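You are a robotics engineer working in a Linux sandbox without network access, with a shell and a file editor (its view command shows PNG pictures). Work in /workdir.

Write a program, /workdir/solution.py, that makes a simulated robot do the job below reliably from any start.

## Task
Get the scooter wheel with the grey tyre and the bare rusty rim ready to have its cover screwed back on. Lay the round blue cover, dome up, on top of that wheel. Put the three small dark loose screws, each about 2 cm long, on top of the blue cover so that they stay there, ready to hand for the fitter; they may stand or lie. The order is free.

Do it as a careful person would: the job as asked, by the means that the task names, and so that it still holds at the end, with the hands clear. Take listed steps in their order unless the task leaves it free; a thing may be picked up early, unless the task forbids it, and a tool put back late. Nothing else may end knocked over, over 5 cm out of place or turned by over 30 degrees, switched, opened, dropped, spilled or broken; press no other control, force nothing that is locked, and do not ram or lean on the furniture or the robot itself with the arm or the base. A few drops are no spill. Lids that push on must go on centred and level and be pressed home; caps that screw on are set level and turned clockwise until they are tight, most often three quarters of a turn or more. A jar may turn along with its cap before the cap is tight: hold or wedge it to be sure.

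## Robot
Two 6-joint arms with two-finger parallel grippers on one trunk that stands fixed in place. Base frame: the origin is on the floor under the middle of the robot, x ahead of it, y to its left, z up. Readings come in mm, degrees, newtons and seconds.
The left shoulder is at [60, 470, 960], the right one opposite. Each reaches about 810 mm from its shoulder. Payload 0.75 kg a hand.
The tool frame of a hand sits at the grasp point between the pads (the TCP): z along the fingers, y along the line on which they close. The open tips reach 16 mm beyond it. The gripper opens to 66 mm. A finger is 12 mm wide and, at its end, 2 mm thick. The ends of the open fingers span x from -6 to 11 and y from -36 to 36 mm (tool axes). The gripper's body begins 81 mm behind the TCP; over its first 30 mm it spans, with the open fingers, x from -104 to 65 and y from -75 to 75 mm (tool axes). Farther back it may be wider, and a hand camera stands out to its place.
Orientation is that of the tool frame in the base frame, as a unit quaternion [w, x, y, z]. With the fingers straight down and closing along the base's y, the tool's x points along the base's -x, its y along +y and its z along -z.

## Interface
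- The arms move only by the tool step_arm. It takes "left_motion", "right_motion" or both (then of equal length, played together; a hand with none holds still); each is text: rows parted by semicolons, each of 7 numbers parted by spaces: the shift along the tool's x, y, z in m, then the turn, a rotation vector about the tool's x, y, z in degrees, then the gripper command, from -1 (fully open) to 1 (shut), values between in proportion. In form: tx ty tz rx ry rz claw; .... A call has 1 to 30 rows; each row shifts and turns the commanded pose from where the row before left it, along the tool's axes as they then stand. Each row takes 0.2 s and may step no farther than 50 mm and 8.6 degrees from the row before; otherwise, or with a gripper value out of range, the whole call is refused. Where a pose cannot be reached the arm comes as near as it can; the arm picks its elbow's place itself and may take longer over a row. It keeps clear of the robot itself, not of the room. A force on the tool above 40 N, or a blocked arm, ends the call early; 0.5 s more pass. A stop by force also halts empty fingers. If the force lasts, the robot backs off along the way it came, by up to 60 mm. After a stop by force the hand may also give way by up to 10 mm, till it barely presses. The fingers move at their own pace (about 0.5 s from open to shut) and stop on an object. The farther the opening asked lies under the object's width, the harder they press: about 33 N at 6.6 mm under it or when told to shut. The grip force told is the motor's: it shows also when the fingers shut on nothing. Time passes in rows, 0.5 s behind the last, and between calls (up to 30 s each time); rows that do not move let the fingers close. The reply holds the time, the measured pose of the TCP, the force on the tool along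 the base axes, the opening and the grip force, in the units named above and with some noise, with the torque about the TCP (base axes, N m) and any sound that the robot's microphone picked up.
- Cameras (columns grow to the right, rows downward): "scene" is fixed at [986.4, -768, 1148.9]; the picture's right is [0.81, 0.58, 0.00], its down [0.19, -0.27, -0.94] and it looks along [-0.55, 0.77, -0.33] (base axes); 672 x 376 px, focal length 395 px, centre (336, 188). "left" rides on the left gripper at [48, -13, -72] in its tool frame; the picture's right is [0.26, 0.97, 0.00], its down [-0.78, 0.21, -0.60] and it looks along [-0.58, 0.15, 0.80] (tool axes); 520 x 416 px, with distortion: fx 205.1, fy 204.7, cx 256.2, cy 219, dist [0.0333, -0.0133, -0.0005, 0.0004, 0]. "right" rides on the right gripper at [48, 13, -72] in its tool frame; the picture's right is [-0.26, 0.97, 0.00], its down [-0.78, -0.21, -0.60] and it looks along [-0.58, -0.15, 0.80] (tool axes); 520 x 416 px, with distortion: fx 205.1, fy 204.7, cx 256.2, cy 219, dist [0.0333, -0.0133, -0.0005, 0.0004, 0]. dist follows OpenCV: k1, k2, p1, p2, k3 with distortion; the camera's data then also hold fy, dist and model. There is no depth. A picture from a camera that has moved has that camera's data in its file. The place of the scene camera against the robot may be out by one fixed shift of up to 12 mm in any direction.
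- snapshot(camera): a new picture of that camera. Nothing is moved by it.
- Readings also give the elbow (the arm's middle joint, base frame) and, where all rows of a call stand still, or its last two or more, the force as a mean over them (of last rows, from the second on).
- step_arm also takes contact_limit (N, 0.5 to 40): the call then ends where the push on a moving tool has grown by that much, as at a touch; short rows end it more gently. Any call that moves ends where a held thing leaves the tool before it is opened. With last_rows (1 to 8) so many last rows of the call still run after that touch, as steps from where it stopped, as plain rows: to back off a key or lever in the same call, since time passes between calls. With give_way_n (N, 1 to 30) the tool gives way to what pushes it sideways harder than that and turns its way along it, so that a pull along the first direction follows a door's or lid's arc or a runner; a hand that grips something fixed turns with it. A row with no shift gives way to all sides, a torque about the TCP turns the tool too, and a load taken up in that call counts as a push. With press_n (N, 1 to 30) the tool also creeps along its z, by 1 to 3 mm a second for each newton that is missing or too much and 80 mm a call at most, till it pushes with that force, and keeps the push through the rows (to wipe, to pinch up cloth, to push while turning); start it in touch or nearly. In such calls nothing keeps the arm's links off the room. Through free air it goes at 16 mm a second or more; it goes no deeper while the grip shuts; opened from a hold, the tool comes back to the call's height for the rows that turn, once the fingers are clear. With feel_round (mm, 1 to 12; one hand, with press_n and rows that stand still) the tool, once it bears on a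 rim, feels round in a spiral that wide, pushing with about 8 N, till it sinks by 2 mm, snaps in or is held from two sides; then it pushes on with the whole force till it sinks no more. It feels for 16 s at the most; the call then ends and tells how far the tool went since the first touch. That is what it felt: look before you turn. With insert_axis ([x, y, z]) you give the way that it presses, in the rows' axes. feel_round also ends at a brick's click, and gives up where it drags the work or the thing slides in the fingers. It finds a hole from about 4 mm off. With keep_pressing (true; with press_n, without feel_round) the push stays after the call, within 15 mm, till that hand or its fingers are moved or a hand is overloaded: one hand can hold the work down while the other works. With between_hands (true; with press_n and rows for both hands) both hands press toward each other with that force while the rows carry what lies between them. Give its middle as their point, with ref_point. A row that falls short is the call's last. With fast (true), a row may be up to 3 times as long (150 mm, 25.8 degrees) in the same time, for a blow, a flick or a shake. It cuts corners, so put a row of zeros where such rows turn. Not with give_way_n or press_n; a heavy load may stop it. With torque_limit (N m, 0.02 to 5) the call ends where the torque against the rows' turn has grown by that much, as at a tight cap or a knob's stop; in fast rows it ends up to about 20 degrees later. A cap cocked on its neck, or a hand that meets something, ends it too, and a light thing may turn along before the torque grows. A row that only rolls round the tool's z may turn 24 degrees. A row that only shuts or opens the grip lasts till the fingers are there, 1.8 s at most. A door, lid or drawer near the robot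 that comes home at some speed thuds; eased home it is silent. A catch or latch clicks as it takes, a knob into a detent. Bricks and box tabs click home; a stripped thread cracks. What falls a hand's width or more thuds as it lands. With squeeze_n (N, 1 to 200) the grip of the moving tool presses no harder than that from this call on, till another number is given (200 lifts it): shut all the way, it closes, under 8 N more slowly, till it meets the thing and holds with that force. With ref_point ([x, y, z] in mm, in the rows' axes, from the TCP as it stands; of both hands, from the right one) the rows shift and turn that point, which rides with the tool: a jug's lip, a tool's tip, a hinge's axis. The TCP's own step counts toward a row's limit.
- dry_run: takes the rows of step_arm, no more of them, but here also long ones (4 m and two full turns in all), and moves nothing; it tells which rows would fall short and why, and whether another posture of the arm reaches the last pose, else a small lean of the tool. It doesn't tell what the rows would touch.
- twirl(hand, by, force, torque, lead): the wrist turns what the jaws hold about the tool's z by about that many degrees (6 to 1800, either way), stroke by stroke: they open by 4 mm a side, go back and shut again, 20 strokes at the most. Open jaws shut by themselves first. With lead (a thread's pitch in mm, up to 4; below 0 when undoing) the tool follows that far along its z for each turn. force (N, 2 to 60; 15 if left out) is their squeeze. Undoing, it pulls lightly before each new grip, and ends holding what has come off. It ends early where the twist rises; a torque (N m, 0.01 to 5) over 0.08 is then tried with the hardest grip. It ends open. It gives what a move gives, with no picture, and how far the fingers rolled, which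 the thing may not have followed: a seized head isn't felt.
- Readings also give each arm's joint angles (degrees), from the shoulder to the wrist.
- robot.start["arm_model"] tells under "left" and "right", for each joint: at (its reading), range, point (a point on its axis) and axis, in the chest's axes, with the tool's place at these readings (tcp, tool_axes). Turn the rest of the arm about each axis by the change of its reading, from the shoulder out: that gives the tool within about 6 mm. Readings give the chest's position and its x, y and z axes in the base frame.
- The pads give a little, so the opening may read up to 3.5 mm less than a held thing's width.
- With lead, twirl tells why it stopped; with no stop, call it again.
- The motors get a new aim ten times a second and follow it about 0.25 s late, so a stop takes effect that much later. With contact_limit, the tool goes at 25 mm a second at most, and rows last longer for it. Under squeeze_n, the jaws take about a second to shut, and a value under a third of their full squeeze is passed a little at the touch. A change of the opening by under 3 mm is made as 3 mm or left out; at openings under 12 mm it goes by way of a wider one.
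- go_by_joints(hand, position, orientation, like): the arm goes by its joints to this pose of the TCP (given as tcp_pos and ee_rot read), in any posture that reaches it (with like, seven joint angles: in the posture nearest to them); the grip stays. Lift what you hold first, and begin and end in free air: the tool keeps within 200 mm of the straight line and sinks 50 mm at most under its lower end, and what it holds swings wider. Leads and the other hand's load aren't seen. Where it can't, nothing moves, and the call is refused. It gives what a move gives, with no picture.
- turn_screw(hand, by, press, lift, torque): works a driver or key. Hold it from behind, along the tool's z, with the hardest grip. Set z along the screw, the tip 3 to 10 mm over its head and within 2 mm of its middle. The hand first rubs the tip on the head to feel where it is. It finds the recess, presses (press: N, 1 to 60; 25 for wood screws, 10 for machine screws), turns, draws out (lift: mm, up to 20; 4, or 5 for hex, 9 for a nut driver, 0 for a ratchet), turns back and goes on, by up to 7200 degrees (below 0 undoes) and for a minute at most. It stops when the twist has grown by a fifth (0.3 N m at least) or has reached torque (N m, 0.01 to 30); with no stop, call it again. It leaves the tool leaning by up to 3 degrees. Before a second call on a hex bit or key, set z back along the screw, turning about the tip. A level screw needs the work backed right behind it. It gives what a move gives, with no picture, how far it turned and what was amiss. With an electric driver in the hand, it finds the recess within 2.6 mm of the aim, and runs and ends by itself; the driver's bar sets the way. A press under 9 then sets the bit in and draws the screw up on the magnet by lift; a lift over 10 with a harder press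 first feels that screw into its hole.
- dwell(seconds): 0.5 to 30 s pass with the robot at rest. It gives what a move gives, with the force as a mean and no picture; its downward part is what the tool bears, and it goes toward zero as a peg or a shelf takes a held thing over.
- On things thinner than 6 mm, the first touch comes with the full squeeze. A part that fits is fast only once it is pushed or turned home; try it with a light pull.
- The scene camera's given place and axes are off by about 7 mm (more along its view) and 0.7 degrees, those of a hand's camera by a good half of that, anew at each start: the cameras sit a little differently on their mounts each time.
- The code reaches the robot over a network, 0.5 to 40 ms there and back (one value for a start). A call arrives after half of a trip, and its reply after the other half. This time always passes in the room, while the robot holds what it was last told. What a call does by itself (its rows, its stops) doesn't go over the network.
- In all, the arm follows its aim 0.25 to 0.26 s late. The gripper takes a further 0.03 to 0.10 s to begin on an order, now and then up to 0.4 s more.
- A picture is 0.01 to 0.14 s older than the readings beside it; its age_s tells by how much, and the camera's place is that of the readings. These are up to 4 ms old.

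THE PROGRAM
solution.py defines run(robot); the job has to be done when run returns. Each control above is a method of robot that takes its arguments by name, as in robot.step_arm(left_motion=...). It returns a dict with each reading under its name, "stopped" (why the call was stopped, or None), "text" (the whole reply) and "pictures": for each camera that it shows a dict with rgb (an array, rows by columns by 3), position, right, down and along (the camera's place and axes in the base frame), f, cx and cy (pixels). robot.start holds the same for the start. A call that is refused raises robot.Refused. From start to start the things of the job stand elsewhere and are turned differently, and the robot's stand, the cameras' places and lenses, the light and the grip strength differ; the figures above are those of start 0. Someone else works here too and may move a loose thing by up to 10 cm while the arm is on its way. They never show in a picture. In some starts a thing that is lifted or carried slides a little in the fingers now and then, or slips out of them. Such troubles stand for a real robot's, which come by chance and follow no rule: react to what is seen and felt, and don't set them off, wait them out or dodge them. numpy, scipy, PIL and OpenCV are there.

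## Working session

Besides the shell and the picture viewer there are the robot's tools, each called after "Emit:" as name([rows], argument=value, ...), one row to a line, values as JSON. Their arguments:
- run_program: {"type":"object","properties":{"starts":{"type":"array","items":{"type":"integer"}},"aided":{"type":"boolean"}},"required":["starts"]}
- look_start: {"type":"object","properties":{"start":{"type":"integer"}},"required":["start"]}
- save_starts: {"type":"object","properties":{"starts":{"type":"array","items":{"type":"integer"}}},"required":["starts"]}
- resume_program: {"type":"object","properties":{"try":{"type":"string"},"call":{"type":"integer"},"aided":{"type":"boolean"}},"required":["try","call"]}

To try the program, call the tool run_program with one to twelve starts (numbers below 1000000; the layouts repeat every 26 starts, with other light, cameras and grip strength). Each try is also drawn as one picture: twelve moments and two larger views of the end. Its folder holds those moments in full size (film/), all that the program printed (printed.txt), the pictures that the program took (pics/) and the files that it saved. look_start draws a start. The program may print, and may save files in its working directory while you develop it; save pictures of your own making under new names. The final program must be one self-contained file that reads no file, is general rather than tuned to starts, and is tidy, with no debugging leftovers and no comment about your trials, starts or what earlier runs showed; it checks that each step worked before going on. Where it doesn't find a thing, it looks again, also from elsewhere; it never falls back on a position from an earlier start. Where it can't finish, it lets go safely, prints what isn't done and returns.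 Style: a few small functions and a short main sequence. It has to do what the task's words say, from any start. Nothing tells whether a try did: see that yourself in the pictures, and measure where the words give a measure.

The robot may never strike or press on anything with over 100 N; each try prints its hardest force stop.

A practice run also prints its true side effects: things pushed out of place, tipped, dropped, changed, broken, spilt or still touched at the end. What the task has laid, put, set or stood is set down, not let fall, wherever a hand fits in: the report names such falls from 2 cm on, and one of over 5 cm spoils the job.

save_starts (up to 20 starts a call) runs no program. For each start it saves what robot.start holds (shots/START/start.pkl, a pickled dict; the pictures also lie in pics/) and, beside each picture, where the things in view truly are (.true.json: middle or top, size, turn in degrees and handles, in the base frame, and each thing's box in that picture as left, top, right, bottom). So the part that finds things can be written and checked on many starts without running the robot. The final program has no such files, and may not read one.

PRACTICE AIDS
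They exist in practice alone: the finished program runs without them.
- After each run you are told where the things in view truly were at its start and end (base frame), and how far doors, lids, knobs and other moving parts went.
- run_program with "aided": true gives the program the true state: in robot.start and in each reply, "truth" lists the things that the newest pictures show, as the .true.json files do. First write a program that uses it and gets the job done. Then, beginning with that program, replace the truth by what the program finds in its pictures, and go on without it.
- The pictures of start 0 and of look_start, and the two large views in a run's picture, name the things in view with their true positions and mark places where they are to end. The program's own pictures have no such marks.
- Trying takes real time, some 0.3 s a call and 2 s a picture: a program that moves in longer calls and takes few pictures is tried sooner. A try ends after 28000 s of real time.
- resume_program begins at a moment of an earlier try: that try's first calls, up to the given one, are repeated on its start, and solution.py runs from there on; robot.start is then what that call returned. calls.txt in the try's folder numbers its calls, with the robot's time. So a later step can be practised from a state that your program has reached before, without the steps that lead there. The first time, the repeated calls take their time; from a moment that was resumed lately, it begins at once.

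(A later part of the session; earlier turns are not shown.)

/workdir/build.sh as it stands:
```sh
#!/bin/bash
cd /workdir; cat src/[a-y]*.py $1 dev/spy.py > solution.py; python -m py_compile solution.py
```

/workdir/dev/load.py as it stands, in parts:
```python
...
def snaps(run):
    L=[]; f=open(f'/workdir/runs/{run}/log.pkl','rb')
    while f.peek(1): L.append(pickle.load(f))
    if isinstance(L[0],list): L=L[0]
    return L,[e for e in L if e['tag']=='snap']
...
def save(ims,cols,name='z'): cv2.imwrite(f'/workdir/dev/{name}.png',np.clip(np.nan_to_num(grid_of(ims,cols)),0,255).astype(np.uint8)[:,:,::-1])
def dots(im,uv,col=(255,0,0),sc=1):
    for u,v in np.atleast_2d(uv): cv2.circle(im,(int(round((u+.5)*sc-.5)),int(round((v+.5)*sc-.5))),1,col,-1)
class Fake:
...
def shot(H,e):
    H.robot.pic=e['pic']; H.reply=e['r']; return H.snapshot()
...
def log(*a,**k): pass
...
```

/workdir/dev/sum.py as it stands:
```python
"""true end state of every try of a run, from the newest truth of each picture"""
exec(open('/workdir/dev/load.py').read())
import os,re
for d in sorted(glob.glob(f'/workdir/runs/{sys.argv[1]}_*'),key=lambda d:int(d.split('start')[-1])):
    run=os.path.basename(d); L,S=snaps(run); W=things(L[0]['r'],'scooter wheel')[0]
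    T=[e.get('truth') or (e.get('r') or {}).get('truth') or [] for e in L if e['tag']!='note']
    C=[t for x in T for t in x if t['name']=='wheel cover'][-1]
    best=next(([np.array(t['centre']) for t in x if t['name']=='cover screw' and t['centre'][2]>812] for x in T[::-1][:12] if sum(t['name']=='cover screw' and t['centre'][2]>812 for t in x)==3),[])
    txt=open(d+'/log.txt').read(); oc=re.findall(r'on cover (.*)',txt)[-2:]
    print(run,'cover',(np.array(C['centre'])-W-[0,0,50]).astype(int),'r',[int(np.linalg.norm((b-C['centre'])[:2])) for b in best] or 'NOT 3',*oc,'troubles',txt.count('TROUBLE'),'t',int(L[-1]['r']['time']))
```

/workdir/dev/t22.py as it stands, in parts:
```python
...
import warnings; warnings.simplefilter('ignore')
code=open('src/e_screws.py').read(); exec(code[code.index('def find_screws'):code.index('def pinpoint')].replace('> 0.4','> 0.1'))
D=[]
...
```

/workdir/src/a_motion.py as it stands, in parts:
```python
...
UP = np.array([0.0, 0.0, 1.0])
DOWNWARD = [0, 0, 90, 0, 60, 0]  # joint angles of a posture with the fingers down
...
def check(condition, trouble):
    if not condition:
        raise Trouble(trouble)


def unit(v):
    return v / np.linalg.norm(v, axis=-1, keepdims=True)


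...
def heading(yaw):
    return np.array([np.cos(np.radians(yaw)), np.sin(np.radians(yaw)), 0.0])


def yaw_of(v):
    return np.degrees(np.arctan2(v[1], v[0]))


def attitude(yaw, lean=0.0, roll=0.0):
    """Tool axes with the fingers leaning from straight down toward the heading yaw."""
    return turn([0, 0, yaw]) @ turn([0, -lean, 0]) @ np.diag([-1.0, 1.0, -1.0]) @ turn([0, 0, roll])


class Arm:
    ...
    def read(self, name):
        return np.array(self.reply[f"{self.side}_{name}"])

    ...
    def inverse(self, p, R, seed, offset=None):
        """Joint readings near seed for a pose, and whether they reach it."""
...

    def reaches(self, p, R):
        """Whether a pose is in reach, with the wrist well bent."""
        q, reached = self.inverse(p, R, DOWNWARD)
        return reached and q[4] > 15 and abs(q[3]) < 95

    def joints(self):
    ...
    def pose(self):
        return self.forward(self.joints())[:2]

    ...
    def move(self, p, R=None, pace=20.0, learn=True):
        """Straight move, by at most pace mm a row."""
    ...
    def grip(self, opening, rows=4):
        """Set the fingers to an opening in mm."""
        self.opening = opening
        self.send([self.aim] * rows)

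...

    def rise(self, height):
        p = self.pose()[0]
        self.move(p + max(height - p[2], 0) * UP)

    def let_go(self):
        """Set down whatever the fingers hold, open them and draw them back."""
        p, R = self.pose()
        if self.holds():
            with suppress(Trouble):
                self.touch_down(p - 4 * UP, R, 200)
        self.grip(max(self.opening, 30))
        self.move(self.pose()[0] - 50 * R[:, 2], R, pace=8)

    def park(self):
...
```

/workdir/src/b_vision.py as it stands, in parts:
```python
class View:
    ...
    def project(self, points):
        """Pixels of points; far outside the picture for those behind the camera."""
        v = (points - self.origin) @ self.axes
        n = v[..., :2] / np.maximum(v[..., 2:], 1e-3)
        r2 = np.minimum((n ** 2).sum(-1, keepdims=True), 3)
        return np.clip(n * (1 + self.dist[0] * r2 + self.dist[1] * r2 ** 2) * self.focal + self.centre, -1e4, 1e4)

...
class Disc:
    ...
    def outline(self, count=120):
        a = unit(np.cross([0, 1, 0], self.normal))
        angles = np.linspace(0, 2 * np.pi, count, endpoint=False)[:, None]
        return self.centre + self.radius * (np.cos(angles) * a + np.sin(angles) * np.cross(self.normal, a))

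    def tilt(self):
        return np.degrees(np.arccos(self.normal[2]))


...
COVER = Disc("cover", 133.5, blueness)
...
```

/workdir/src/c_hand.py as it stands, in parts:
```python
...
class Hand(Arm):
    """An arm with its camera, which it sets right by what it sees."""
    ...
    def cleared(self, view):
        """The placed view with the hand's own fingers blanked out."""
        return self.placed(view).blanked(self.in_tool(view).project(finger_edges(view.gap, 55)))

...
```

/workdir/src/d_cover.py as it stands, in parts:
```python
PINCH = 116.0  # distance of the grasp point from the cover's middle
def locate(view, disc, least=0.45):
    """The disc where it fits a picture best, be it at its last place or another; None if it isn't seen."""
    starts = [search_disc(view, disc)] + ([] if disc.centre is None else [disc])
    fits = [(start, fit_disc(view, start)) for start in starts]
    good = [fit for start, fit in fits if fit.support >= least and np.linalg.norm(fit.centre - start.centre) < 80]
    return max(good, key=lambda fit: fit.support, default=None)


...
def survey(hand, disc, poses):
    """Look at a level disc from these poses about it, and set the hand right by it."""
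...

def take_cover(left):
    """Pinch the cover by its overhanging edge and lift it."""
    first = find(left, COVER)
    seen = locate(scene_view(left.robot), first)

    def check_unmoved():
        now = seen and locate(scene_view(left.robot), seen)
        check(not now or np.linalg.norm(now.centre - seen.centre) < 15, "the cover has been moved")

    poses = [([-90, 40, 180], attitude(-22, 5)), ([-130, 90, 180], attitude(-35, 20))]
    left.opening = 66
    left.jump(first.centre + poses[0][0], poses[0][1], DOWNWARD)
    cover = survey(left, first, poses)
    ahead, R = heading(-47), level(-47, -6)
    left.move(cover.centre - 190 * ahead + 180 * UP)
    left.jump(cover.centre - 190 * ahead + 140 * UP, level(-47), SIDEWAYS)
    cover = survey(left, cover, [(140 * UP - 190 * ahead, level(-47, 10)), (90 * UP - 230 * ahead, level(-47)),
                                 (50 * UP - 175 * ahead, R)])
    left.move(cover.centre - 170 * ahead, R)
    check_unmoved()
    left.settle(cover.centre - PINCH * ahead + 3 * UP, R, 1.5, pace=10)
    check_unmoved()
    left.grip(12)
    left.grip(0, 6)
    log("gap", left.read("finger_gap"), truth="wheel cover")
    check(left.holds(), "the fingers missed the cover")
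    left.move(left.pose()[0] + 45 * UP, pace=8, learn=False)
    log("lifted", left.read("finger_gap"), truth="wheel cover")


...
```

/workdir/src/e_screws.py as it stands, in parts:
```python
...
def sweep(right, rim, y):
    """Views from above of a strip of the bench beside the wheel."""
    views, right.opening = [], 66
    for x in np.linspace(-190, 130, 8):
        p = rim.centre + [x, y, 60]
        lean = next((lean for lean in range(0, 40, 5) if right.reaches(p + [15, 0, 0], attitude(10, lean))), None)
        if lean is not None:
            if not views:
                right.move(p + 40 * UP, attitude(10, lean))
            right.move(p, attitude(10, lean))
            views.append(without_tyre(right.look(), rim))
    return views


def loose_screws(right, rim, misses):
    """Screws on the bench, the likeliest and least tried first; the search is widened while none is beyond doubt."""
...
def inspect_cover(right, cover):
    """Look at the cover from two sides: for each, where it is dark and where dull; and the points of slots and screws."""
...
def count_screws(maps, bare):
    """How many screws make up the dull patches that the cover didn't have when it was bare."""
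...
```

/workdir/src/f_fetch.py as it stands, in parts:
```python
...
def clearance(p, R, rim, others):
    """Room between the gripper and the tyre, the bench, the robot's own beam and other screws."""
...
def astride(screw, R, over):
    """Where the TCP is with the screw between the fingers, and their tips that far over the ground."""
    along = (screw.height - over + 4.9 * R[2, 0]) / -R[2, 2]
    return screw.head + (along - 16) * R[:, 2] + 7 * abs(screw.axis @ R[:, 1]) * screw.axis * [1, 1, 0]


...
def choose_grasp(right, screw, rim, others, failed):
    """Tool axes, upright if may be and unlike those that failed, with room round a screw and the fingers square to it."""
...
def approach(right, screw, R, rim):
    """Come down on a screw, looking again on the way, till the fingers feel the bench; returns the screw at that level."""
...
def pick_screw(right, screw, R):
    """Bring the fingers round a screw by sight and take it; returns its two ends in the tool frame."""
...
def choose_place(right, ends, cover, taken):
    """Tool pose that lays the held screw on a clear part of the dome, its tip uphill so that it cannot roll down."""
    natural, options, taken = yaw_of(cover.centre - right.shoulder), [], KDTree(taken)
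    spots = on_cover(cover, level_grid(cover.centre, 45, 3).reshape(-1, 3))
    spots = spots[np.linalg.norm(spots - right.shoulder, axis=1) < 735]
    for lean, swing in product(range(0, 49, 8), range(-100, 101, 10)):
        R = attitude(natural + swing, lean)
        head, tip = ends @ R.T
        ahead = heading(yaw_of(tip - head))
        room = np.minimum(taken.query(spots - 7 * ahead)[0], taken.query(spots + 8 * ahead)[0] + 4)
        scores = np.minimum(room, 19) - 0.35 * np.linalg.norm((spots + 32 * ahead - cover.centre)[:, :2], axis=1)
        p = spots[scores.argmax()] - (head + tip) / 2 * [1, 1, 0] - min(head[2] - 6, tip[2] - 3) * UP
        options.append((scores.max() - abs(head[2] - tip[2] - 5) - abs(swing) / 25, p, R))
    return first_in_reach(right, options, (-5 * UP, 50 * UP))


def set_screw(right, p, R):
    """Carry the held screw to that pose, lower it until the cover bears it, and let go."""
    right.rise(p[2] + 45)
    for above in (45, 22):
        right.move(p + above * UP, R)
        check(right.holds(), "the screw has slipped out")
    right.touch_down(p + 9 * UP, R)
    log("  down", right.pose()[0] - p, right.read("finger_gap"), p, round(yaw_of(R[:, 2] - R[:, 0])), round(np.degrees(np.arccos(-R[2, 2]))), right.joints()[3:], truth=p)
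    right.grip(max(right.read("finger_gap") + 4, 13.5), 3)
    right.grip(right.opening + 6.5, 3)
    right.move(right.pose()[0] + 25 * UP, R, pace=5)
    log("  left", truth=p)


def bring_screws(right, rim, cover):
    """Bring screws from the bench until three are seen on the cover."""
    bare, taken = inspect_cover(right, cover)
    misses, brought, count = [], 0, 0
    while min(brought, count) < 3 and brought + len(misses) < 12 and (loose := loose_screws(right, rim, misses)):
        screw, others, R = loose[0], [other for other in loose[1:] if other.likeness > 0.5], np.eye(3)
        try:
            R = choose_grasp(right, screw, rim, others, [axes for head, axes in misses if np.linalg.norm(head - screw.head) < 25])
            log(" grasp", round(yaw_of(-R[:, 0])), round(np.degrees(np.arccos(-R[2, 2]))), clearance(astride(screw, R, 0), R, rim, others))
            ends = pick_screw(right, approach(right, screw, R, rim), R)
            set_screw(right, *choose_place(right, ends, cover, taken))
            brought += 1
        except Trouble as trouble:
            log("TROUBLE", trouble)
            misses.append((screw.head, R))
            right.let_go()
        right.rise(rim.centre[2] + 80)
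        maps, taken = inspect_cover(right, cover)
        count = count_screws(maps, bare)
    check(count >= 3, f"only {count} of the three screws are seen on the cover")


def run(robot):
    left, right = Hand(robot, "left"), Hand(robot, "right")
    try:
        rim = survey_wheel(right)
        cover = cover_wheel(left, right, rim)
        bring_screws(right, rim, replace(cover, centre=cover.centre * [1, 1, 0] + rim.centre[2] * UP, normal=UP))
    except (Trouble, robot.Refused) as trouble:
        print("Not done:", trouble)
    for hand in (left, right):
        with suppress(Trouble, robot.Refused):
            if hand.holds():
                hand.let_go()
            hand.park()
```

View /workdir/start0/pics/000_scene.png

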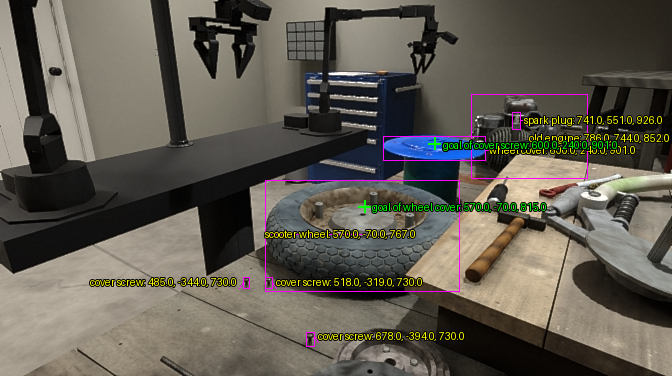

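```bash
cd /workdir && ls runs/020_start34 runs/020_start34/film; cat runs/020_start34/printed.txt; head -14 runs/020_start34/log.txt; python -c "
exec(open('dev/load.py').read())
L,S=snaps('020_start34')
for t in L[0]['r']['truth']: print({k:v for k,v in t.items() if k in ('name','centre','size','top')})"
```

```text
runs/020_start34:
calls.txt
film
film.png
log.pkl
log.txt
pics
printed.txt
solution.py

runs/020_start34/film:
00_0s.png
01_8s.png
02_28s.png
03_51s.png
04_78s.png
05_102s.png
06_124s.png
07_155s.png
08_197s.png
09_244s.png
10_304s.png
11_391s.png
TROUBLE the screw is not where it was seen
TROUBLE the right hand cannot reach [553.  27. 874.]
TROUBLE !! 389.5 stopped in row 3 (right hand): the force on the tool passed its limit at 40 N (the readings are from after the stop); the commanded pose is now the measured one []
Not done: stopped in row 3 (right hand): the force on the tool passed its limit at 40 N (the readings are from after the stop); the commanded pose is now the measured one
[9] right [-11.2  -4.5   7.6] [-0.   0.1  0.   0.9 -3.  -0.9] [529.6 -16.7 812.3] 0.67 [91, 66, 75]
[16] left [ 0.9 -0.3 -1.3] [-0.   0.  -0.  -0.7  0.9  0.5] [547.2 290.3 892.5] 0.83 [83, 92]
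[24] left [ 0.9 -0.3 -1.3] [-0.   0.   1.2 -0.2  1.2 -0. ] [548.6 296.  883.1] 0.62 [88, 88, 59]
[32] gap 4.8 | [550, 290, 901] tilt 0 yaw -90.0
[33] lifted 5.6 | [548, 289, 929] tilt 5 yaw -90.0
[36] carried 5.6 0.77 | [531, -23, 914] tilt 6 yaw -71.0
[45] held [-0.8  0.5  3.2] 18.1 5.6 | [530, -26, 883] tilt 18 yaw -72.0
[48] held [-0.4 -0.3  0.3] 18.1 5.6 | [530, -27, 862] tilt 18 yaw -72.0
[59] laid [ 2.   3.3 -3.3] 0.33 0.78 | [519, -17, 817] tilt 0 yaw -72.0
[84] loose [(69, 'S', 12), (67, 'S', 13), (66, 'S', 13)]
[84]  grasp 10 8 14.01
[87]   hover 95 0.85 | [449, -332, 730] tilt 0 yaw -154.0
[89]   hover 45 0.85 | [449, -332, 730] tilt 0 yaw -154.0
[98]   bench -1.91 | [449, -332, 730] tilt 0 yaw -154.0
{'name': 'wheel cover', 'centre': [550.0, 290.0, 901.0], 'size': [267.0, 267.0, 20.0]}
{'name': 'scooter wheel', 'centre': [520.0, -20.0, 767.0], 'size': [434.0, 434.0, 94.0]}
{'name': 'cover screw', 'centre': [499.0, -310.0, 730.0], 'size': [12.0, 12.0, 20.0]}
{'name': 'cover screw', 'centre': [449.0, -332.0, 730.0], 'size': [12.0, 12.0, 20.0]}
{'name': 'cover screw', 'centre': [639.0, -358.0, 730.0], 'size': [12.0, 12.0, 20.0]}
{'name': 'spark plug', 'centre': [691.0, 601.0, 926.0], 'size': [24.0, 21.0, 64.0]}
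{'name': 'old engine', 'centre': [736.0, 794.0, 852.0], 'size': [566.0, 553.0, 263.0]}
```

```bash
cd /workdir && python - <<'E'
import re
def sub(f,a,b):
    s=open(f).read(); assert s.count(a)==1,(f,a,s.count(a)); open(f,'w').write(s.replace(a,b))
A='src/a_motion.py'; F='src/f_fetch.py'; D='src/d_cover.py'; E='src/e_screws.py'
sub(A,'''        """Whether a pose is in reach, with the wrist well bent."""
        q, reached = self.inverse(p, R, DOWNWARD)
        return reached and q[4] > 15 and abs(q[3]) < 95
''','''        """Whether a pose is in reach, with the wrist well bent and the elbow by that many degrees."""
        q, reached = self.inverse(p, R, DOWNWARD)
        return reached and q[2] > elbow and q[4] > 15 and abs(q[3]) < 95
''')
sub(A,'def reaches(self, p, R):','def reaches(self, p, R, elbow=32):')
sub(A,'''    def rise(self, height):
        p = self.pose()[0]
        self.move(p + max(height - p[2], 0) * UP)
''','''    def withdraw(self, shift, pace=20.0):
        """Move away by a shift; where that fails, a little more toward the shoulder."""
        goal = self.pose()[0] + shift
        for inward in (0, 10, 25):
            with suppress(Trouble):
                return self.move(goal + inward * unit(self.shoulder - goal), pace=pace)

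    def rise(self, height):
        self.withdraw(max(height - self.pose()[0][2], 0) * UP)
''')
sub(A,'''        self.grip(max(self.opening, 30))
        self.move(self.pose()[0] - 50 * R[:, 2], R, pace=8)
''','''        with suppress(Trouble):
            self.grip(max(self.opening, 30))
        self.withdraw(-50 * R[:, 2], pace=8)
''')
sub(F,'''    spots = spots[np.linalg.norm(spots - right.shoulder, axis=1) < 735]
''','')
sub(F,'''        scores = np.minimum(room, 19) - 0.35 * np.linalg.norm((spots + 32 * ahead - cover.centre)[:, :2], axis=1)
''','''        aside = np.linalg.norm((spots + 32 * ahead - cover.centre)[:, :2], axis=1)
        stretch = np.linalg.norm(spots - 212 * R[:, 2] + 25 * UP - right.shoulder, axis=1)
        scores = np.minimum(room, 19) - 0.35 * aside - np.interp(stretch, [560, 588, 600], [0, 3, 40])
''')
sub(F,'''    right.rise(p[2] + 45)
    for above''','''    right.rise(p[2] + 45)
    midway = (right.pose()[0] + p + 45 * UP) / 2
    right.move(midway, attitude(yaw_of(midway - right.shoulder), 15))
    for above''')
sub(F,'''    right.move(right.pose()[0] + 25 * UP, R, pace=5)
''','''    right.withdraw(25 * UP, pace=5)
''')
s=open(F).read()
a=s.index('def bring_screws'); b=s.index('def run(robot)')
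s=s[:a]+'''def fetch_screw(right, loose, rim, cover, taken, tried):
    """Bring the first of the loose screws to the cover, noting where and how it was tried."""
    screw, others = loose[0], [other for other in loose[1:] if other.likeness > 0.5]
    failed = [axes for head, axes in tried if np.linalg.norm(head - screw.head) < 25]
    R = choose_grasp(right, screw, rim, others, failed)
    tried.append((screw.head, R))
    log(" grasp", round(yaw_of(-R[:, 0])), round(np.degrees(np.arccos(-R[2, 2]))), clearance(astride(screw, R, 0), R, rim, others))
    ends = pick_screw(right, approach(right, screw, R, rim), R)
    set_screw(right, *choose_place(right, ends, cover, taken))


def bring_screws(right, rim, cover):
    """Bring screws from the bench until three are seen on the cover."""
    bare, taken = inspect_cover(right, cover)
    tried, brought, count = [], 0, 0
    for _ in range(12):
        try:
            if min(brought, count) >= 3 or not (loose := loose_screws(right, rim, tried)):
                break
            fetch_screw(right, loose, rim, cover, taken, tried)
            brought += 1
        except Trouble as trouble:
            log("TROUBLE", trouble)
            right.let_go()
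        right.rise(rim.centre[2] + 80)
        maps, taken = inspect_cover(right, cover)
        count = count_screws(maps, bare)
    check(count >= 3, f"only {count} of the three screws are seen on the cover")


'''+s[b:]
open(F,'w').write(s)
sub(E,"right.reaches(p + [15, 0, 0], attitude(10, lean))","right.reaches(p, attitude(10, lean), 52)")
s=open(E).read().replace('misses','tried'); open(E,'w').write(s)
E
python dev/t29.py; cat > dev/t43.py <<'E'
exec(open('/workdir/dev/load.py').read())
L,S=snaps('014_start2'); H=Hand(Fake(L),'right')
for W in ([470,-70],[520,-20],[570,-70],[570,30]):
  for y in (-300,-410,-210):
    print(W,y,[[next((lean for lean in range(0,40,5) if H.reaches(np.array([*W,812.])+[x+dx,y,60],attitude(10,lean),el)),None) for x in np.linspace(-190,130,8)] for dx,el in ((15,0),(0,52))])
E
python dev/t43.py
```

```text
[470, -70] stand 8 24 48 at [-30. -12.] apex 9 room 27 | 64 48 at [-15. -30.] apex 11 room 15 | -26 48 at [-30.  15.] apex 11 room 17 |
[470, -70] stand 30 24 48 at [-30. -12.] apex 9 room 27 | 64 48 at [-15. -30.] apex 11 room 15 | -26 48 at [-30.  15.] apex 11 room 17 |
[470, -70] fwd 8 34 0 at [-27. -18.] apex 9 room 25 | 64 0 at [-15. -36.] apex 16 room 15 | -6 0 at [-33.   6.] apex 11 room 16 |
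[470, -70] back 8 114 16 at [-15.  30.] apex 11 room 16 | 64 16 at [ 12.  42.] apex 21 room 15 | 144 16 at [-30.  12.] apex 11 room 16 |
[470, -70] side 30 -26 40 at [-15. -27.] apex 8 room 16 | 34 32 at [ 21. -42.] apex 24 room 16 | 4 48 at [  0. -42.] apex 19 room 13 |
[470, -70] side 30 44 16 at [-21.  24.] apex 9 room 20 | 84 32 at [-33.   3.] apex 10 room 15 | 134 16 at [-24. -21.] apex 9 room 16 |
[470, 30] stand 8 31 48 at [-27. -15.] apex 8 room 25 | 71 48 at [-12. -33.] apex 12 room 14 | 1 48 at [-36.   6.] apex 14 room 16 |
[470, 30] stand 30 51 40 at [-21. -24.] apex 9 room 20 | 1 48 at [-33.   0.] apex 10 room 17 | 81 48 at [ -6. -42.] apex 19 room 16 |
[470, 30] fwd 8 51 16 at [-21. -24.] apex 9 room 20 | 21 16 at [-39. -12.] apex 18 room 15 | 71 16 at [ -6. -42.] apex 20 room 16 |
[470, 30] back 8 61 40 at [ 21.  42.] apex 24 room 15 | 81 40 at [-6. 39.] apex 19 room 15 | 101 40 at [-27.  30.] apex 24 room 17 |
[470, 30] side 30 -9 48 at [-12. -33.] apex 13 room 15 | 31 32 at [ 21. -42.] apex 24 room 15 | 11 32 at [  3. -42.] apex 19 room 11 |
[470, 30] side 30 51 32 at [-24.  21.] apex 9 room 22 | 91 48 at [-33.  -3.] apex 10 room 17 | 21 40 at [-12.  39.] apex 18 room 16 |
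[570, -70] stand 8 18 48 at [-30.  -9.] apex 8 room 27 | 58 48 at [-18. -30.] apex 12 room 16 | -12 48 at [-36.  12.] apex 15 room 15 |
[570, -70] stand 30 48 40 at [-21. -24.] apex 9 room 20 | 8 48 at [-33.  -3.] apex 10 room 16 | 78 48 at [ -6. -42.] apex 20 room 16 |
[570, -70] fwd 8 38 16 at [-27. -21.] apex 11 room 25 | 8 16 at [-36.   0.] apex 14 room 16 | 68 16 at [-15. -39.] apex 19 room 16 |
[570, -70] back 8 58 40 at [ 12.  42.] apex 22 room 15 | 88 40 at [-15.  30.] apex 17 room 19 | 38 40 at [ 36.  39.] apex 31 room 14 |
[570, -70] side 30 -22 48 at [-15. -30.] apex 11 room 16 | 28 32 at [ 21. -42.] apex 24 room 15 | 8 32 at [  0. -39.] apex 16 room 11 |
[570, -70] side 30 38 40 at [-21.  24.] apex 9 room 20 | 88 40 at [-33.   0.] apex 10 room 17 | 8 48 at [-6. 42.] apex 20 room 16 |
[570, 30] stand 8 34 48 at [-27. -18.] apex 9 room 25 | 64 48 at [-15. -36.] apex 16 room 15 | 14 48 at [-42.   0.] apex 21 room 18 |
[570, 30] stand 30 34 48 at [-27. -18.] apex 9 room 25 | 64 48 at [-15. -36.] apex 16 room 15 | 14 48 at [-42.   0.] apex 21 room 18 |
[570, 30] fwd 8 44 32 at [-24. -24.] apex 11 room 23 | 24 40 at [-39.  -6.] apex 18 room 18 | 64 40 at [ -9. -42.] apex 21 room 17 |
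[570, 30] back 8 64 48 at [-6. 33.] apex 20 room 14 | 54 40 at [-21.   0.] apex 39 room 19 | 74 48 at [-30.  30.] apex 37 room 17 |
[570, 30] side 30 34 48 at [ 21. -42.] apex 24 room 15 | 14 48 at [ -3. -42.] apex 21 room 16 | 44 48 at [ 24. -27.] apex 13 room 6 |
[570, 30] side 30 44 48 at [-24.  21.] apex 9 room 22 | 74 48 at [-33.   0.] apex 12 room 15 | 34 48 at [-12.  42.] apex 24 room 19 |
[470, -70] -300 [[0, 0, 0, 0, 0, 0, 0, 0], [0, 0, 0, 0, 0, 0, 0, 0]]
[470, -70] -410 [[0, 0, 0, 0, 0, 0, 0, 0], [0, 0, 0, 0, 0, 0, 0, 0]]
[470, -70] -210 [[0, 0, 0, 0, 0, 0, 0, 0], [0, 0, 0, 0, 0, 0, 0, 5]]
[520, -20] -300 [[0, 0, 0, 0, 0, 0, 0, 10], [0, 0, 0, 0, 0, 0, 5, 15]]
[520, -20] -410 [[0, 0, 0, 0, 0, 0, 0, 5], [0, 0, 0, 0, 0, 0, 0, 10]]
[520, -20] -210 [[0, 0, 0, 0, 0, 0, 5, 20], [0, 0, 0, 0, 0, 0, 15, 25]]
[570, -70] -300 [[0, 0, 0, 0, 0, 0, 10, 20], [0, 0, 0, 0, 0, 5, 15, 30]]
[570, -70] -410 [[0, 0, 0, 0, 0, 0, 5, 20], [0, 0, 0, 0, 0, 0, 15, 25]]
[570, -70] -210 [[0, 0, 0, 0, 0, 0, 15, 30], [0, 0, 0, 0, 0, 10, 20, 35]]
[570, 30] -300 [[0, 0, 0, 0, 0, 5, 15, 30], [0, 0, 0, 0, 0, 10, 25, 35]]
[570, 30] -410 [[0, 0, 0, 0, 0, 0, 10, 20], [0, 0, 0, 0, 0, 0, 15, 30]]
[570, 30] -210 [[0, 0, 0, 0, 0, 15, 25, None], [0, 0, 0, 0, 10, 20, 35, None]]
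```

```bash
cd /workdir && grep -h "TROUBLE" runs/01[4-9]_*/printed.txt runs/020_*/printed.txt | sed 's/[0-9.]\+/N/g' | cut -c1-130 | sort | uniq -c | sort -rn | head -20; grep -l "left the\|leaves" runs/*/printed.txt | head -20; grep -h "carried" runs/01[4-9]_*/log.txt runs/020_*/log.txt | awk '{print $3, $(NF-2)}' | sort | uniq -c
```

```text
     15 TROUBLE the screw is not where it was seen
      4 TROUBLE !! N stopped in row N (right hand): the held thing left the tool; the commanded pose is now the measured one []
      3 TROUBLE something is in the way of the fingers
      2 TROUBLE stopped in row N (right hand): the held thing left the tool; the commanded pose is now the measured one
      2 TROUBLE a screw is out of reach
      1 TROUBLE the screw is not between the fingers
      1 TROUBLE the right hand feels nothing under it
      1 TROUBLE the right hand cannot reach [N -N N]
      1 TROUBLE the right hand cannot reach [N  N N]
      1 TROUBLE the fingers missed the screw
      1 TROUBLE stopped in row N (right hand): the force on the tool passed its limit at N N (the readings are from after the stop); the c
      1 TROUBLE !! N stopped in row N (right hand): the force on the tool passed its limit at N N (the readings are from after the stop); 
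      1 TROUBLE !! N None ['right hand out of reach, approached as far as the arm can: row N (row N: joint N at its en']
      1 TROUBLE !! N None ['heard: snap']
      1 TROUBLE !! N None ["right hand out of reach, approached as far as the arm can: row N (row N: the arm can't t"]
      1     log("TROUBLE", t); rightNlet_go(); centre = screwNhead
runs/017_start13/printed.txt
runs/017_start2/printed.txt
runs/017_start4/printed.txt
runs/017_start9/printed.txt
      1 4.8 925]
      1 4.9 925]
      1 5.3 3
      2 5.3 4
      1 5.3 6
      1 5.3 927]
      1 5.4 6
      1 5.4 7
      2 5.5 5
      2 5.5 6
      1 5.5 911]
      1 5.5 912]
      1 5.5 914]
      1 5.5 921]
      1 5.5 923]
      4 5.6 6
      1 5.6 914]
      1 5.6 919]
      1 5.6 920]
      1 5.7 914]
      1 5.7 915]
      1 5.8 6
      1 6.1 9
      1 6.1 919]
      1 6.2 916]
      1 6.3 8
      1 6.3 912]
      1 6.3 914]
      1 6.4 909]
      1 6.5 11
      1 6.5 12
      1 6.5 910]
      1 6.5 911]
      1 6.7 10
```

```bash
cd /workdir && python - <<'E'
def sub(f,a,b):
    s=open(f).read(); assert s.count(a)==1,(f,a,s.count(a)); open(f,'w').write(s.replace(a,b))
D='src/d_cover.py'
sub(D,'def take_cover(left):','def take_cover(left, rim):')
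sub(D,'            take_cover(left)\n','            take_cover(left, rim)\n')
sub(D,'''    cover = survey(left, first, poses)
''','''    cover = survey(left, first, poses)
    check(cover.centre[2] > rim.centre[2] + 40, "the cover lies too low for the hand to get under its edge")
''')
E
./build.sh && echo ok
```

```text
ok
```

Emit:
run_program(starts=[34,37,32,24,25,26,27,28], aided=true)

```text
start 34: the program ran to its end; ended at 412 s after 284 calls; force stops 0; side effects: none; picture: runs/021_start34/film.png
truly, at the start (base frame, mm): wheel cover middle [550.0, 290.0, 901.0], turned -90.0 degrees; scooter wheel middle [520.0, -20.0, 767.0], turned -90.0 degrees; cover screw middle [499.0, -310.0, 730.0], turned 95.0 degrees; cover screw middle [449.0, -332.0, 730.0], turned -154.0 degrees; cover screw middle [639.0, -358.0, 730.0], turned -125.0 degrees; spark plug middle [691.0, 601.0, 926.0], turned -90.0 degrees; old engine middle [736.0, 794.0, 852.0], turned -90.0 degrees
truly, at the end (base frame, mm): wheel cover middle [517.0, -18.0, 817.0], turned -70.0 degrees; scooter wheel middle [520.0, -20.0, 767.0], turned -90.0 degrees; grease tin middle [550.0, 290.0, 809.0], turned -90.0 degrees; spark plug middle [691.0, 601.0, 926.0], turned -90.0 degrees; clutch cover middle [506.0, -617.0, 740.0], turned -90.0 degrees
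truly, parts that move: wheel axle turns from 0 (shut) to 360 (open) degrees: 0 at the start, 0 to 0 on the way, 0 at the end
TROUBLE the screw is not where it was seen

start 37: the program ran to its end; ended at 350 s after 251 calls; force stops 0; side effects: none; picture: runs/021_start37/film.png
truly, at the start (base frame, mm): wheel cover middle [550.0, 290.0, 901.0], turned -90.0 degrees; scooter wheel middle [520.0, -20.0, 767.0], turned -90.0 degrees; cover screw middle [469.0, -259.0, 730.0], turned 74.0 degrees; cover screw middle [403.0, -296.0, 730.0], turned -55.0 degrees; cover screw middle [542.0, -338.0, 730.0], turned 113.0 degrees; old engine middle [736.0, 794.0, 852.0], turned -90.0 degrees; spark plug middle [691.0, 601.0, 926.0], turned -90.0 degrees
truly, at the end (base frame, mm): wheel cover middle [518.0, -18.0, 817.0], turned -72.0 degrees; scooter wheel middle [520.0, -20.0, 767.0], turned -90.0 degrees; cover screw middle [475.0, 7.0, 829.0], turned 70.0 degrees; cover screw middle [489.0, -29.0, 830.0], turned -69.0 degrees; cover screw middle [496.0, -54.0, 829.0], turned 159.0 degrees; spark plug middle [691.0, 601.0, 926.0], turned -90.0 degrees; grease tin middle [550.0, 290.0, 809.0], turned -90.0 degrees; clutch cover middle [506.0, -617.0, 740.0], turned -90.0 degrees
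truly, parts that move: wheel axle turns from 0 (shut) to 360 (open) degrees: 0 at the start, 0 to 0 on the way, 0 at the end

start 32: the program ran to its end; ended at 333 s after 242 calls; force stops 0; side effects: none; picture: runs/021_start32/film.png
truly, at the start (base frame, mm): wheel cover middle [600.0, 340.0, 901.0], turned -90.0 degrees; scooter wheel middle [570.0, 30.0, 767.0], turned -90.0 degrees; cover screw middle [575.0, -220.0, 730.0], turned -23.0 degrees; cover screw middle [486.0, -211.0, 730.0], turned 69.0 degrees; cover screw middle [613.0, -287.0, 730.0], turned 160.0 degrees; spark plug middle [741.0, 651.0, 926.0], turned -90.0 degrees; old engine middle [786.0, 844.0, 852.0], turned -90.0 degrees
truly, at the end (base frame, mm): wheel cover middle [568.0, 33.0, 817.0], turned -66.0 degrees; scooter wheel middle [570.0, 30.0, 767.0], turned -90.0 degrees; cover screw middle [563.0, -13.0, 829.0], turned 170.0 degrees; grease tin middle [600.0, 340.0, 809.0], turned -90.0 degrees; clutch cover middle [556.0, -567.0, 740.0], turned -90.0 degrees; spark plug middle [741.0, 651.0, 926.0], turned -90.0 degrees

start 24: the program ran to its end; ended at 348 s after 253 calls; force stops 0; side effects: none; picture: runs/021_start24/film.png
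truly, at the start (base frame, mm): wheel cover middle [550.0, 240.0, 901.0], turned -90.0 degrees; scooter wheel middle [520.0, -70.0, 767.0], turned -90.0 degrees; cover screw middle [542.0, -319.0, 730.0], turned -52.0 degrees; cover screw middle [459.0, -328.0, 730.0], turned -24.0 degrees; cover screw middle [624.0, -376.0, 730.0], turned -138.0 degrees; old engine middle [736.0, 744.0, 852.0], turned -90.0 degrees; spark plug middle [691.0, 551.0, 926.0], turned -90.0 degrees
truly, at the end (base frame, mm): wheel cover middle [520.0, -66.0, 817.0], turned -75.0 degrees; scooter wheel middle [520.0, -70.0, 767.0], turned -90.0 degrees; cover screw middle [498.0, -105.0, 829.0], turned -33.0 degrees; cover screw middle [488.0, -47.0, 830.0], turned -113.0 degrees; cover screw middle [488.0, -78.0, 829.0], turned -77.0 degrees; spark plug middle [691.0, 551.0, 926.0], turned -90.0 degrees; grease tin middle [550.0, 240.0, 809.0], turned -90.0 degrees; clutch cover middle [506.0, -667.0, 740.0], turned -90.0 degrees
truly, parts that move: wheel axle turns from 0 (shut) to 360 (open) degrees: 0 at the start, 0 to 0 on the way, 0 at the end

start 25: the program ran to its end; ended at 341 s after 245 calls; force stops 1, the hardest at 40 N; side effects: none; picture: runs/021_start25/film.png
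truly, at the start (base frame, mm): wheel cover middle [600.0, 290.0, 901.0], turned -90.0 degrees; scooter wheel middle [570.0, -20.0, 767.0], turned -90.0 degrees; cover screw middle [526.0, -267.0, 730.0], turned -53.0 degrees; cover screw middle [480.0, -270.0, 730.0], turned -90.0 degrees; cover screw middle [562.0, -393.0, 730.0], turned 8.0 degrees; old engine middle [786.0, 794.0, 852.0], turned -90.0 degrees; spark plug middle [741.0, 601.0, 926.0], turned -90.0 degrees
truly, at the end (base frame, mm): wheel cover middle [564.0, -16.0, 817.0], turned -74.0 degrees; scooter wheel middle [570.0, -20.0, 767.0], turned -90.0 degrees; cover screw middle [544.0, -62.0, 829.0], turned -25.0 degrees; cover screw middle [577.0, -63.0, 829.0], turned 2.0 degrees; grease tin middle [600.0, 290.0, 809.0], turned -90.0 degrees; clutch cover middle [556.0, -617.0, 740.0], turned -90.0 degrees; spark plug middle [741.0, 601.0, 926.0], turned -90.0 degrees
truly, parts that move: wheel axle turns from 0 (shut) to 360 (open) degrees: 0 at the start, 0 to 0 on the way, 0 at the end
TROUBLE !! 52.6 stopped in row 2 (left hand): the force on the tool passed its limit at 40 N (the readings are from after the stop); the commanded pose is now the measured one []
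TROUBLE stopped in row 2 (left hand): the force on the tool passed its limit at 40 N (the readings are from after the stop); the commanded pose is now the measured one | [573, -30, 867] tilt 27 yaw -75.0

start 26: the program ran to its end; ended at 413 s after 284 calls; force stops 0; side effects: none; picture: runs/021_start26/film.png
truly, at the start (base frame, mm): wheel cover middle [600.0, 240.0, 901.0], turned -90.0 degrees; scooter wheel middle [570.0, -70.0, 767.0], turned -90.0 degrees; cover screw middle [518.0, -319.0, 730.0], turned 62.0 degrees; cover screw middle [485.0, -344.0, 730.0], turned 30.0 degrees; cover screw middle [678.0, -394.0, 730.0], turned -140.0 degrees; old engine middle [786.0, 744.0, 852.0], turned -90.0 degrees; spark plug middle [741.0, 551.0, 926.0], turned -90.0 degrees
truly, at the end (base frame, mm): wheel cover middle [570.0, -66.0, 817.0], turned -72.0 degrees; scooter wheel middle [570.0, -70.0, 767.0], turned -90.0 degrees; cover screw middle [543.0, -83.0, 830.0], turned -24.0 degrees; cover screw middle [531.0, -49.0, 830.0], turned 65.0 degrees; cover screw middle [549.0, -104.0, 829.0], turned -38.0 degrees; spark plug middle [741.0, 551.0, 926.0], turned -90.0 degrees; grease tin middle [600.0, 240.0, 809.0], turned -90.0 degrees; clutch cover middle [556.0, -667.0, 740.0], turned -90.0 degrees
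truly, parts that move: wheel axle turns from 0 (shut) to 360 (open) degrees: 0 at the start, 0 to 0 on the way, 0 at the end
TROUBLE the screw is not where it was seen

start 27: the program ran to its end; ended at 338 s after 246 calls; force stops 0; side effects: none; picture: runs/021_start27/film.png
truly, at the start (base frame, mm): wheel cover middle [600.0, 290.0, 901.0], turned -90.0 degrees; scooter wheel middle [570.0, -20.0, 767.0], turned -90.0 degrees; cover screw middle [584.0, -294.0, 730.0], turned -3.0 degrees; cover screw middle [469.0, -266.0, 730.0], turned 34.0 degrees; cover screw middle [692.0, -338.0, 730.0], turned -160.0 degrees; old engine middle [786.0, 794.0, 852.0], turned -90.0 degrees; spark plug middle [741.0, 601.0, 926.0], turned -90.0 degrees
truly, at the end (base frame, mm): wheel cover middle [570.0, -20.0, 820.0], turned -70.0 degrees; scooter wheel middle [570.0, -20.0, 767.0], turned -90.0 degrees; cover screw middle [544.0, -48.0, 832.0], turned 118.0 degrees; cover screw middle [540.0, -31.0, 833.0], turned 66.0 degrees; cover screw middle [572.0, -70.0, 832.0], turned -160.0 degrees; grease tin middle [600.0, 290.0, 809.0], turned -90.0 degrees; clutch cover middle [556.0, -617.0, 740.0], turned -90.0 degrees; spark plug middle [741.0, 601.0, 926.0], turned -90.0 degrees
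truly, parts that move: wheel axle turns from 0 (shut) to 360 (open) degrees: 0 at the start, 0 to 0 on the way, 0 at the end
TROUBLE !! 153.8 None ['heard: snap']

start 28: the program ran to its end; ended at 337 s after 247 calls; force stops 0; side effects: none; picture: runs/021_start28/film.png
truly, at the start (base frame, mm): wheel cover middle [500.0, 240.0, 901.0], turned -90.0 degrees; scooter wheel middle [470.0, -70.0, 767.0], turned -90.0 degrees; cover screw middle [420.0, -310.0, 730.0], turned -108.0 degrees; cover screw middle [345.0, -319.0, 730.0], turned -91.0 degrees; cover screw middle [466.0, -419.0, 730.0], turned 93.0 degrees; spark plug middle [641.0, 551.0, 926.0], turned -90.0 degrees; old engine middle [686.0, 744.0, 852.0], turned -90.0 degrees
truly, at the end (base frame, mm): wheel cover middle [470.0, -66.0, 817.0], turned -78.0 degrees; scooter wheel middle [470.0, -70.0, 767.0], turned -90.0 degrees; cover screw middle [447.0, -103.0, 829.0], turned -176.0 degrees; spark plug middle [641.0, 551.0, 926.0], turned -90.0 degrees; grease tin middle [500.0, 240.0, 809.0], turned -90.0 degrees; clutch cover middle [456.0, -667.0, 740.0], turned -90.0 degrees
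truly, parts that move: wheel axle turns from 0 (shut) to 360 (open) degrees: 0 at the start, 0 to 0 on the way, 0 at the end
```

```bash
cd /workdir && python dev/sum.py 021; head -14 runs/021_start25/log.txt; python -c "
exec(open('dev/load.py').read())
L,S=snaps('021_start25')
for i,e in enumerate(L[:64]):
    if e['tag'] in('snap','note') or i<32: continue
    r=e['r']; T=[(*[int(x) for x in t['centre']],t['tilt']) for t in r.get('truth') or [] if t['name']=='wheel cover']
    print(i,r['time'],np.array(r['left_tcp_pos']),np.array(r['left_joint angles'])[[0,1,3,4,5,6]].round(),r['left_finger_gap'],np.array(r['left_contact_force']).round(),bool(r['stopped']),T)
"
```

```text
021_start24 cover [ 0  4  0] r [44, 37, 34] [171 134 198] [172 198 179] troubles 0 t 347
021_start25 cover [-6  4  0] r [50, 31, 48] [198 185 159] [195 194 204] troubles 2 t 341
021_start26 cover [ 0  4  0] r [31, 42, 43] [203 159 200] [202 203 205] troubles 1 t 412
021_start27 cover [ 0  0  3] r [38, 31, 50] [173 150 148] [153 194 174] troubles 1 t 338
021_start28 cover [ 0  4  0] r [43, 35, 38] [188 162 219] [216 209 174] troubles 0 t 337
021_start32 cover [-2  3  0] r [33, 34, 46] [193 107 145] [147 175 180] troubles 0 t 332
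021_start34 cover [-3  2  0] r [42, 32, 44] [141 125 132] [190 205 201] troubles 1 t 412
021_start37 cover [-2  2  0] r [49, 31, 42] [161 145 166] [197 197 115] troubles 0 t 350
[9] right [-5.3 -2.4  3.1] [-0.   0.1  0.   2.9  2.1  0.2] [555.8  -7.2 812.3] 0.69 [91, 69, 82]
[16] left [-2.8 -0.1  1.9] [-0.   0.  -0.  -5.8  2.1 -1.4] [598.  309.9 893.9] 0.84 [83, 86]
[24] left [-2.8 -0.1  1.9] [-0.  -0.   1.8 -5.7  2.4 -2.7] [598.7 317.9 880.9] 0.62 [88, 90, 60]
[31] gap 5.0 | [600, 289, 902] tilt 1 yaw -90.0
[32] lifted 6.1 | [596, 288, 923] tilt 8 yaw -90.0
[35] carried 6.3 0.73 | [554, -52, 894] tilt 17 yaw -71.0
[39] TROUBLE !! 52.6 stopped in row 2 (left hand): the force on the tool passed its limit at 40 N (the readings are from after the stop); the commanded pose is now the measured one []
[39] TROUBLE stopped in row 2 (left hand): the force on the tool passed its limit at 40 N (the readings are from after the stop); the commanded pose is now the measured one | [573, -30, 867] tilt 27 yaw -75.0
[48] laid [ 0.5  4.3 -6.4] 1.43 0.85 | [564, -17, 817] tilt 0 yaw -74.0
[73] loose [(76, 'S', 11), (70, 'S', 12), (61, 'S', 15)]
[73]  grasp 37 16 15.13
[76]   hover 95 0.88 | [480, -270, 730] tilt 0 yaw -90.0
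[78]   hover 45 0.9 | [480, -270, 730] tilt 0 yaw -90.0
[88]   bench -2.18 | [480, -270, 730] tilt 0 yaw -90.0
32 45.4 [ 464.2   69.4  921.2] [ 57.  40. 108.  38. -71.  76.] 6.3 [-9. 14.  4.] False [(554, -42, 897, 16)]
33 46.7 [ 463.1   57.1  919.4] [ 58.  41. 106.  41. -70.  74.] 6.3 [-8. 15.  6.] False [(554, -52, 894, 17)]
35 49.0 [ 480.3   77.1  905.8] [ 54.  42. 107.  36. -70.  78.] 7.3 [-18.   7.   5.] False [(568, -33, 863, 24)]
36 50.5 [ 487.5   81.5  913. ] [ 53.  41. 107.  36. -69.  78.] 8.0 [-24.  17.  -0.] False [(572, -31, 867, 26)]
37 51.5 [ 488.4   82.1  913. ] [ 53.  41. 107.  36. -69.  78.] 8.2 [-27.  22.   9.] False [(573, -31, 867, 27)]
38 52.6 [ 489.1   82.9  913.7] [ 53.  41. 107.  36. -70.  78.] 8.4 [-6.  4.  0.] True [(573, -30, 867, 27)]
39 54.1 [ 489.9   79.9  918.3] [ 53.  41. 106.  35. -70.  78.] 8.8 [-16.  16.   8.] False [(574, -32, 870, 28)]
40 55.5 [ 490.    79.6  918.7] [ 53.  41. 106.  35. -70.  78.] 8.8 [-18.  20.  10.] False [(574, -32, 870, 28)]
41 56.8 [ 489.8   79.7  918. ] [ 53.  42. 106.  35. -71.  78.] 8.8 [-14.  16.  10.] False [(574, -32, 870, 28)]
42 57.8 [ 489.9   79.6  918.5] [ 53.  42. 106.  35. -71.  78.] 9.0 [-11.  13.   5.] False [(574, -32, 870, 28)]
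43 59.3 [ 490.4   79.3  919.8] [ 53.  42. 106.  35. -71.  79.] 30.2 [-8. 10.  6.] False [(573, -29, 864, 28)]
44 61.9 [ 447.6   98.   920.4] [ 56.  38. 115.  37. -77.  81.] 30.0 [  9. -11. -12.] False [(564, -17, 817, 0)]
45 63.9 [ 445.8   96.2  992.4] [ 56.  26. 117.  39. -68.  74.] 30.0 [  8. -12. -12.] False [(564, -17, 817, 0)]
46 67.7 [  376.3   452.3  1084.6] [ -0. -10.  97.   6.  90.   3.] 30.0 [  2.  -2. -11.] False [(564, -17, 817, 0)]
48 69.2 [  376.4   452.6  1085.4] [ -0. -10.  97.   6.  90.   3.] 30.0 [ 2. -2. -8.] False [(564, -17, 817, 0)]
49 70.5 [  376.5   452.6  1085.9] [ -0. -10.  97.   6.  90.   3.] 30.0 [ 3. -1. -7.] False [(564, -17, 817, 0)]
51 72.2 [  376.6   452.6  1086.5] [ -0. -10.  97.   6.  90.   3.] 30.0 [ 4. -1. -6.] False [(564, -17, 817, 0)]
52 73.6 [  376.6   452.7  1086.9] [ -0. -10.  97.   6.  90.   3.] 30.0 [ 4. -1. -5.] False [(564, -17, 817, 0)]
55 77.8 [  376.4   452.8  1088. ] [ -1. -11.  97.   6.  90.   3.] 30.0 [ 5. -0. -2.] False [(564, -17, 817, 0)]
56 79.6 [  376.4   452.8  1088.4] [ -1. -11.  97.   6.  90.   3.] 30.0 [ 6. -1. -2.] False [(564, -17, 817, 0)]
58 81.4 [  376.5   453.   1088.8] [ -1. -11.  97.   6.  90.   3.] 30.0 [ 6.  0. -2.] False [(564, -17, 817, 0)]
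60 83.2 [  376.5   453.   1089.1] [ -1. -11.  97.   6.  90.   2.] 30.0 [ 5. -0. -1.] False [(564, -17, 817, 0)]
62 85.0 [  376.4   453.1  1089.3] [ -1. -11.  97.   6.  90.   2.] 30.0 [ 5.  1. -1.] False [(564, -17, 817, 0)]
```

```bash
cd /workdir && cat > dev/t44.py <<'E'
exec(open('dev/load.py').read())
L,S=snaps('021_start25'); H=Hand(Fake(L),'right'); n=next(e for e in L if e['tag']=='note'); H.lens,H.offset=n['lens'],n['offset']
for i in range(26,36):
    e=L[i]
    if e['tag']=='snap': print(i,e['hand']); continue
    r=e['r']; R=Rotation.from_quat(np.roll(r['left_ee_rot'],-1)).as_matrix()
    print(i,r['time'],np.array(r['left_tcp_pos']),'z',(R[:,2]*100).round(),'y',(R[:,1]*100).round(),r['left_finger_gap'],r['left_grip_force'],[(t['centre'],t['tilt']) for t in r['truth'] if t['name']=='wheel cover'])
v=H.cleared(shot(H,L[34])); p=np.array(L[33]['r']['left_tcp_pos'])
start=replace(COVER,centre=p+PINCH*heading(-45)+[0,0,0],normal=UP)
h=locate(v,start); print(h.centre,h.normal*100,h.tilt(),h.support)
im=np.nan_to_num(v.rgb).copy(); dots(im,v.project(h.outline()))
v2=L[L.index(next(e for e in L[35:] if e['tag']=='snap'))]['pic']['rgb']
save([im],1)
E
python dev/t44.py
```

```text
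26 31.5 [ 538.7  416.4  902.7] z [ 73. -66.  19.] y [ 11. -15. -98.] 65.9 0.0 [([600.0, 290.0, 901.0], 0)]
27 32.5 [ 537.5  417.6  904. ] z [ 72. -66.  19.] y [ 12. -15. -98.] 65.9 0.0 [([600.0, 290.0, 901.0], 0)]
28 scene
29 34.5 [ 537.7  417.9  905.1] z [ 72. -66.  19.] y [ 12. -15. -98.] 12.0 0.0 [([600.0, 290.0, 901.0], 0)]
30 36.4 [ 537.7  417.6  905.3] z [ 72. -67.  19.] y [ 12. -15. -98.] 5.0 29.2 [([600.0, 289.0, 902.0], 1)]
31 38.8 [ 533.8  415.6  941.4] z [ 71. -68.  18.] y [ 10. -16. -98.] 6.1 29.5 [([596.0, 288.0, 923.0], 8)]
32 45.4 [ 464.2   69.4  921.2] z [ 93. -35.  12.] y [  8. -13. -99.] 6.3 29.7 [([554.0, -42.0, 897.0], 16)]
33 46.7 [ 463.1   57.1  919.4] z [ 94. -34.  11.] y [  7. -13. -99.] 6.3 28.5 [([554.0, -52.0, 894.0], 17)]
34 right
35 49.0 [ 480.3   77.1  905.8] z [ 93. -35.   9.] y [  5. -13. -99.] 7.3 29.0 [([568.0, -33.0, 863.0], 24)]
[538.7 -37.9 888.1] [ 25.5 -13.2  95.8] 16.68750209259242 0.7333333333333333
```

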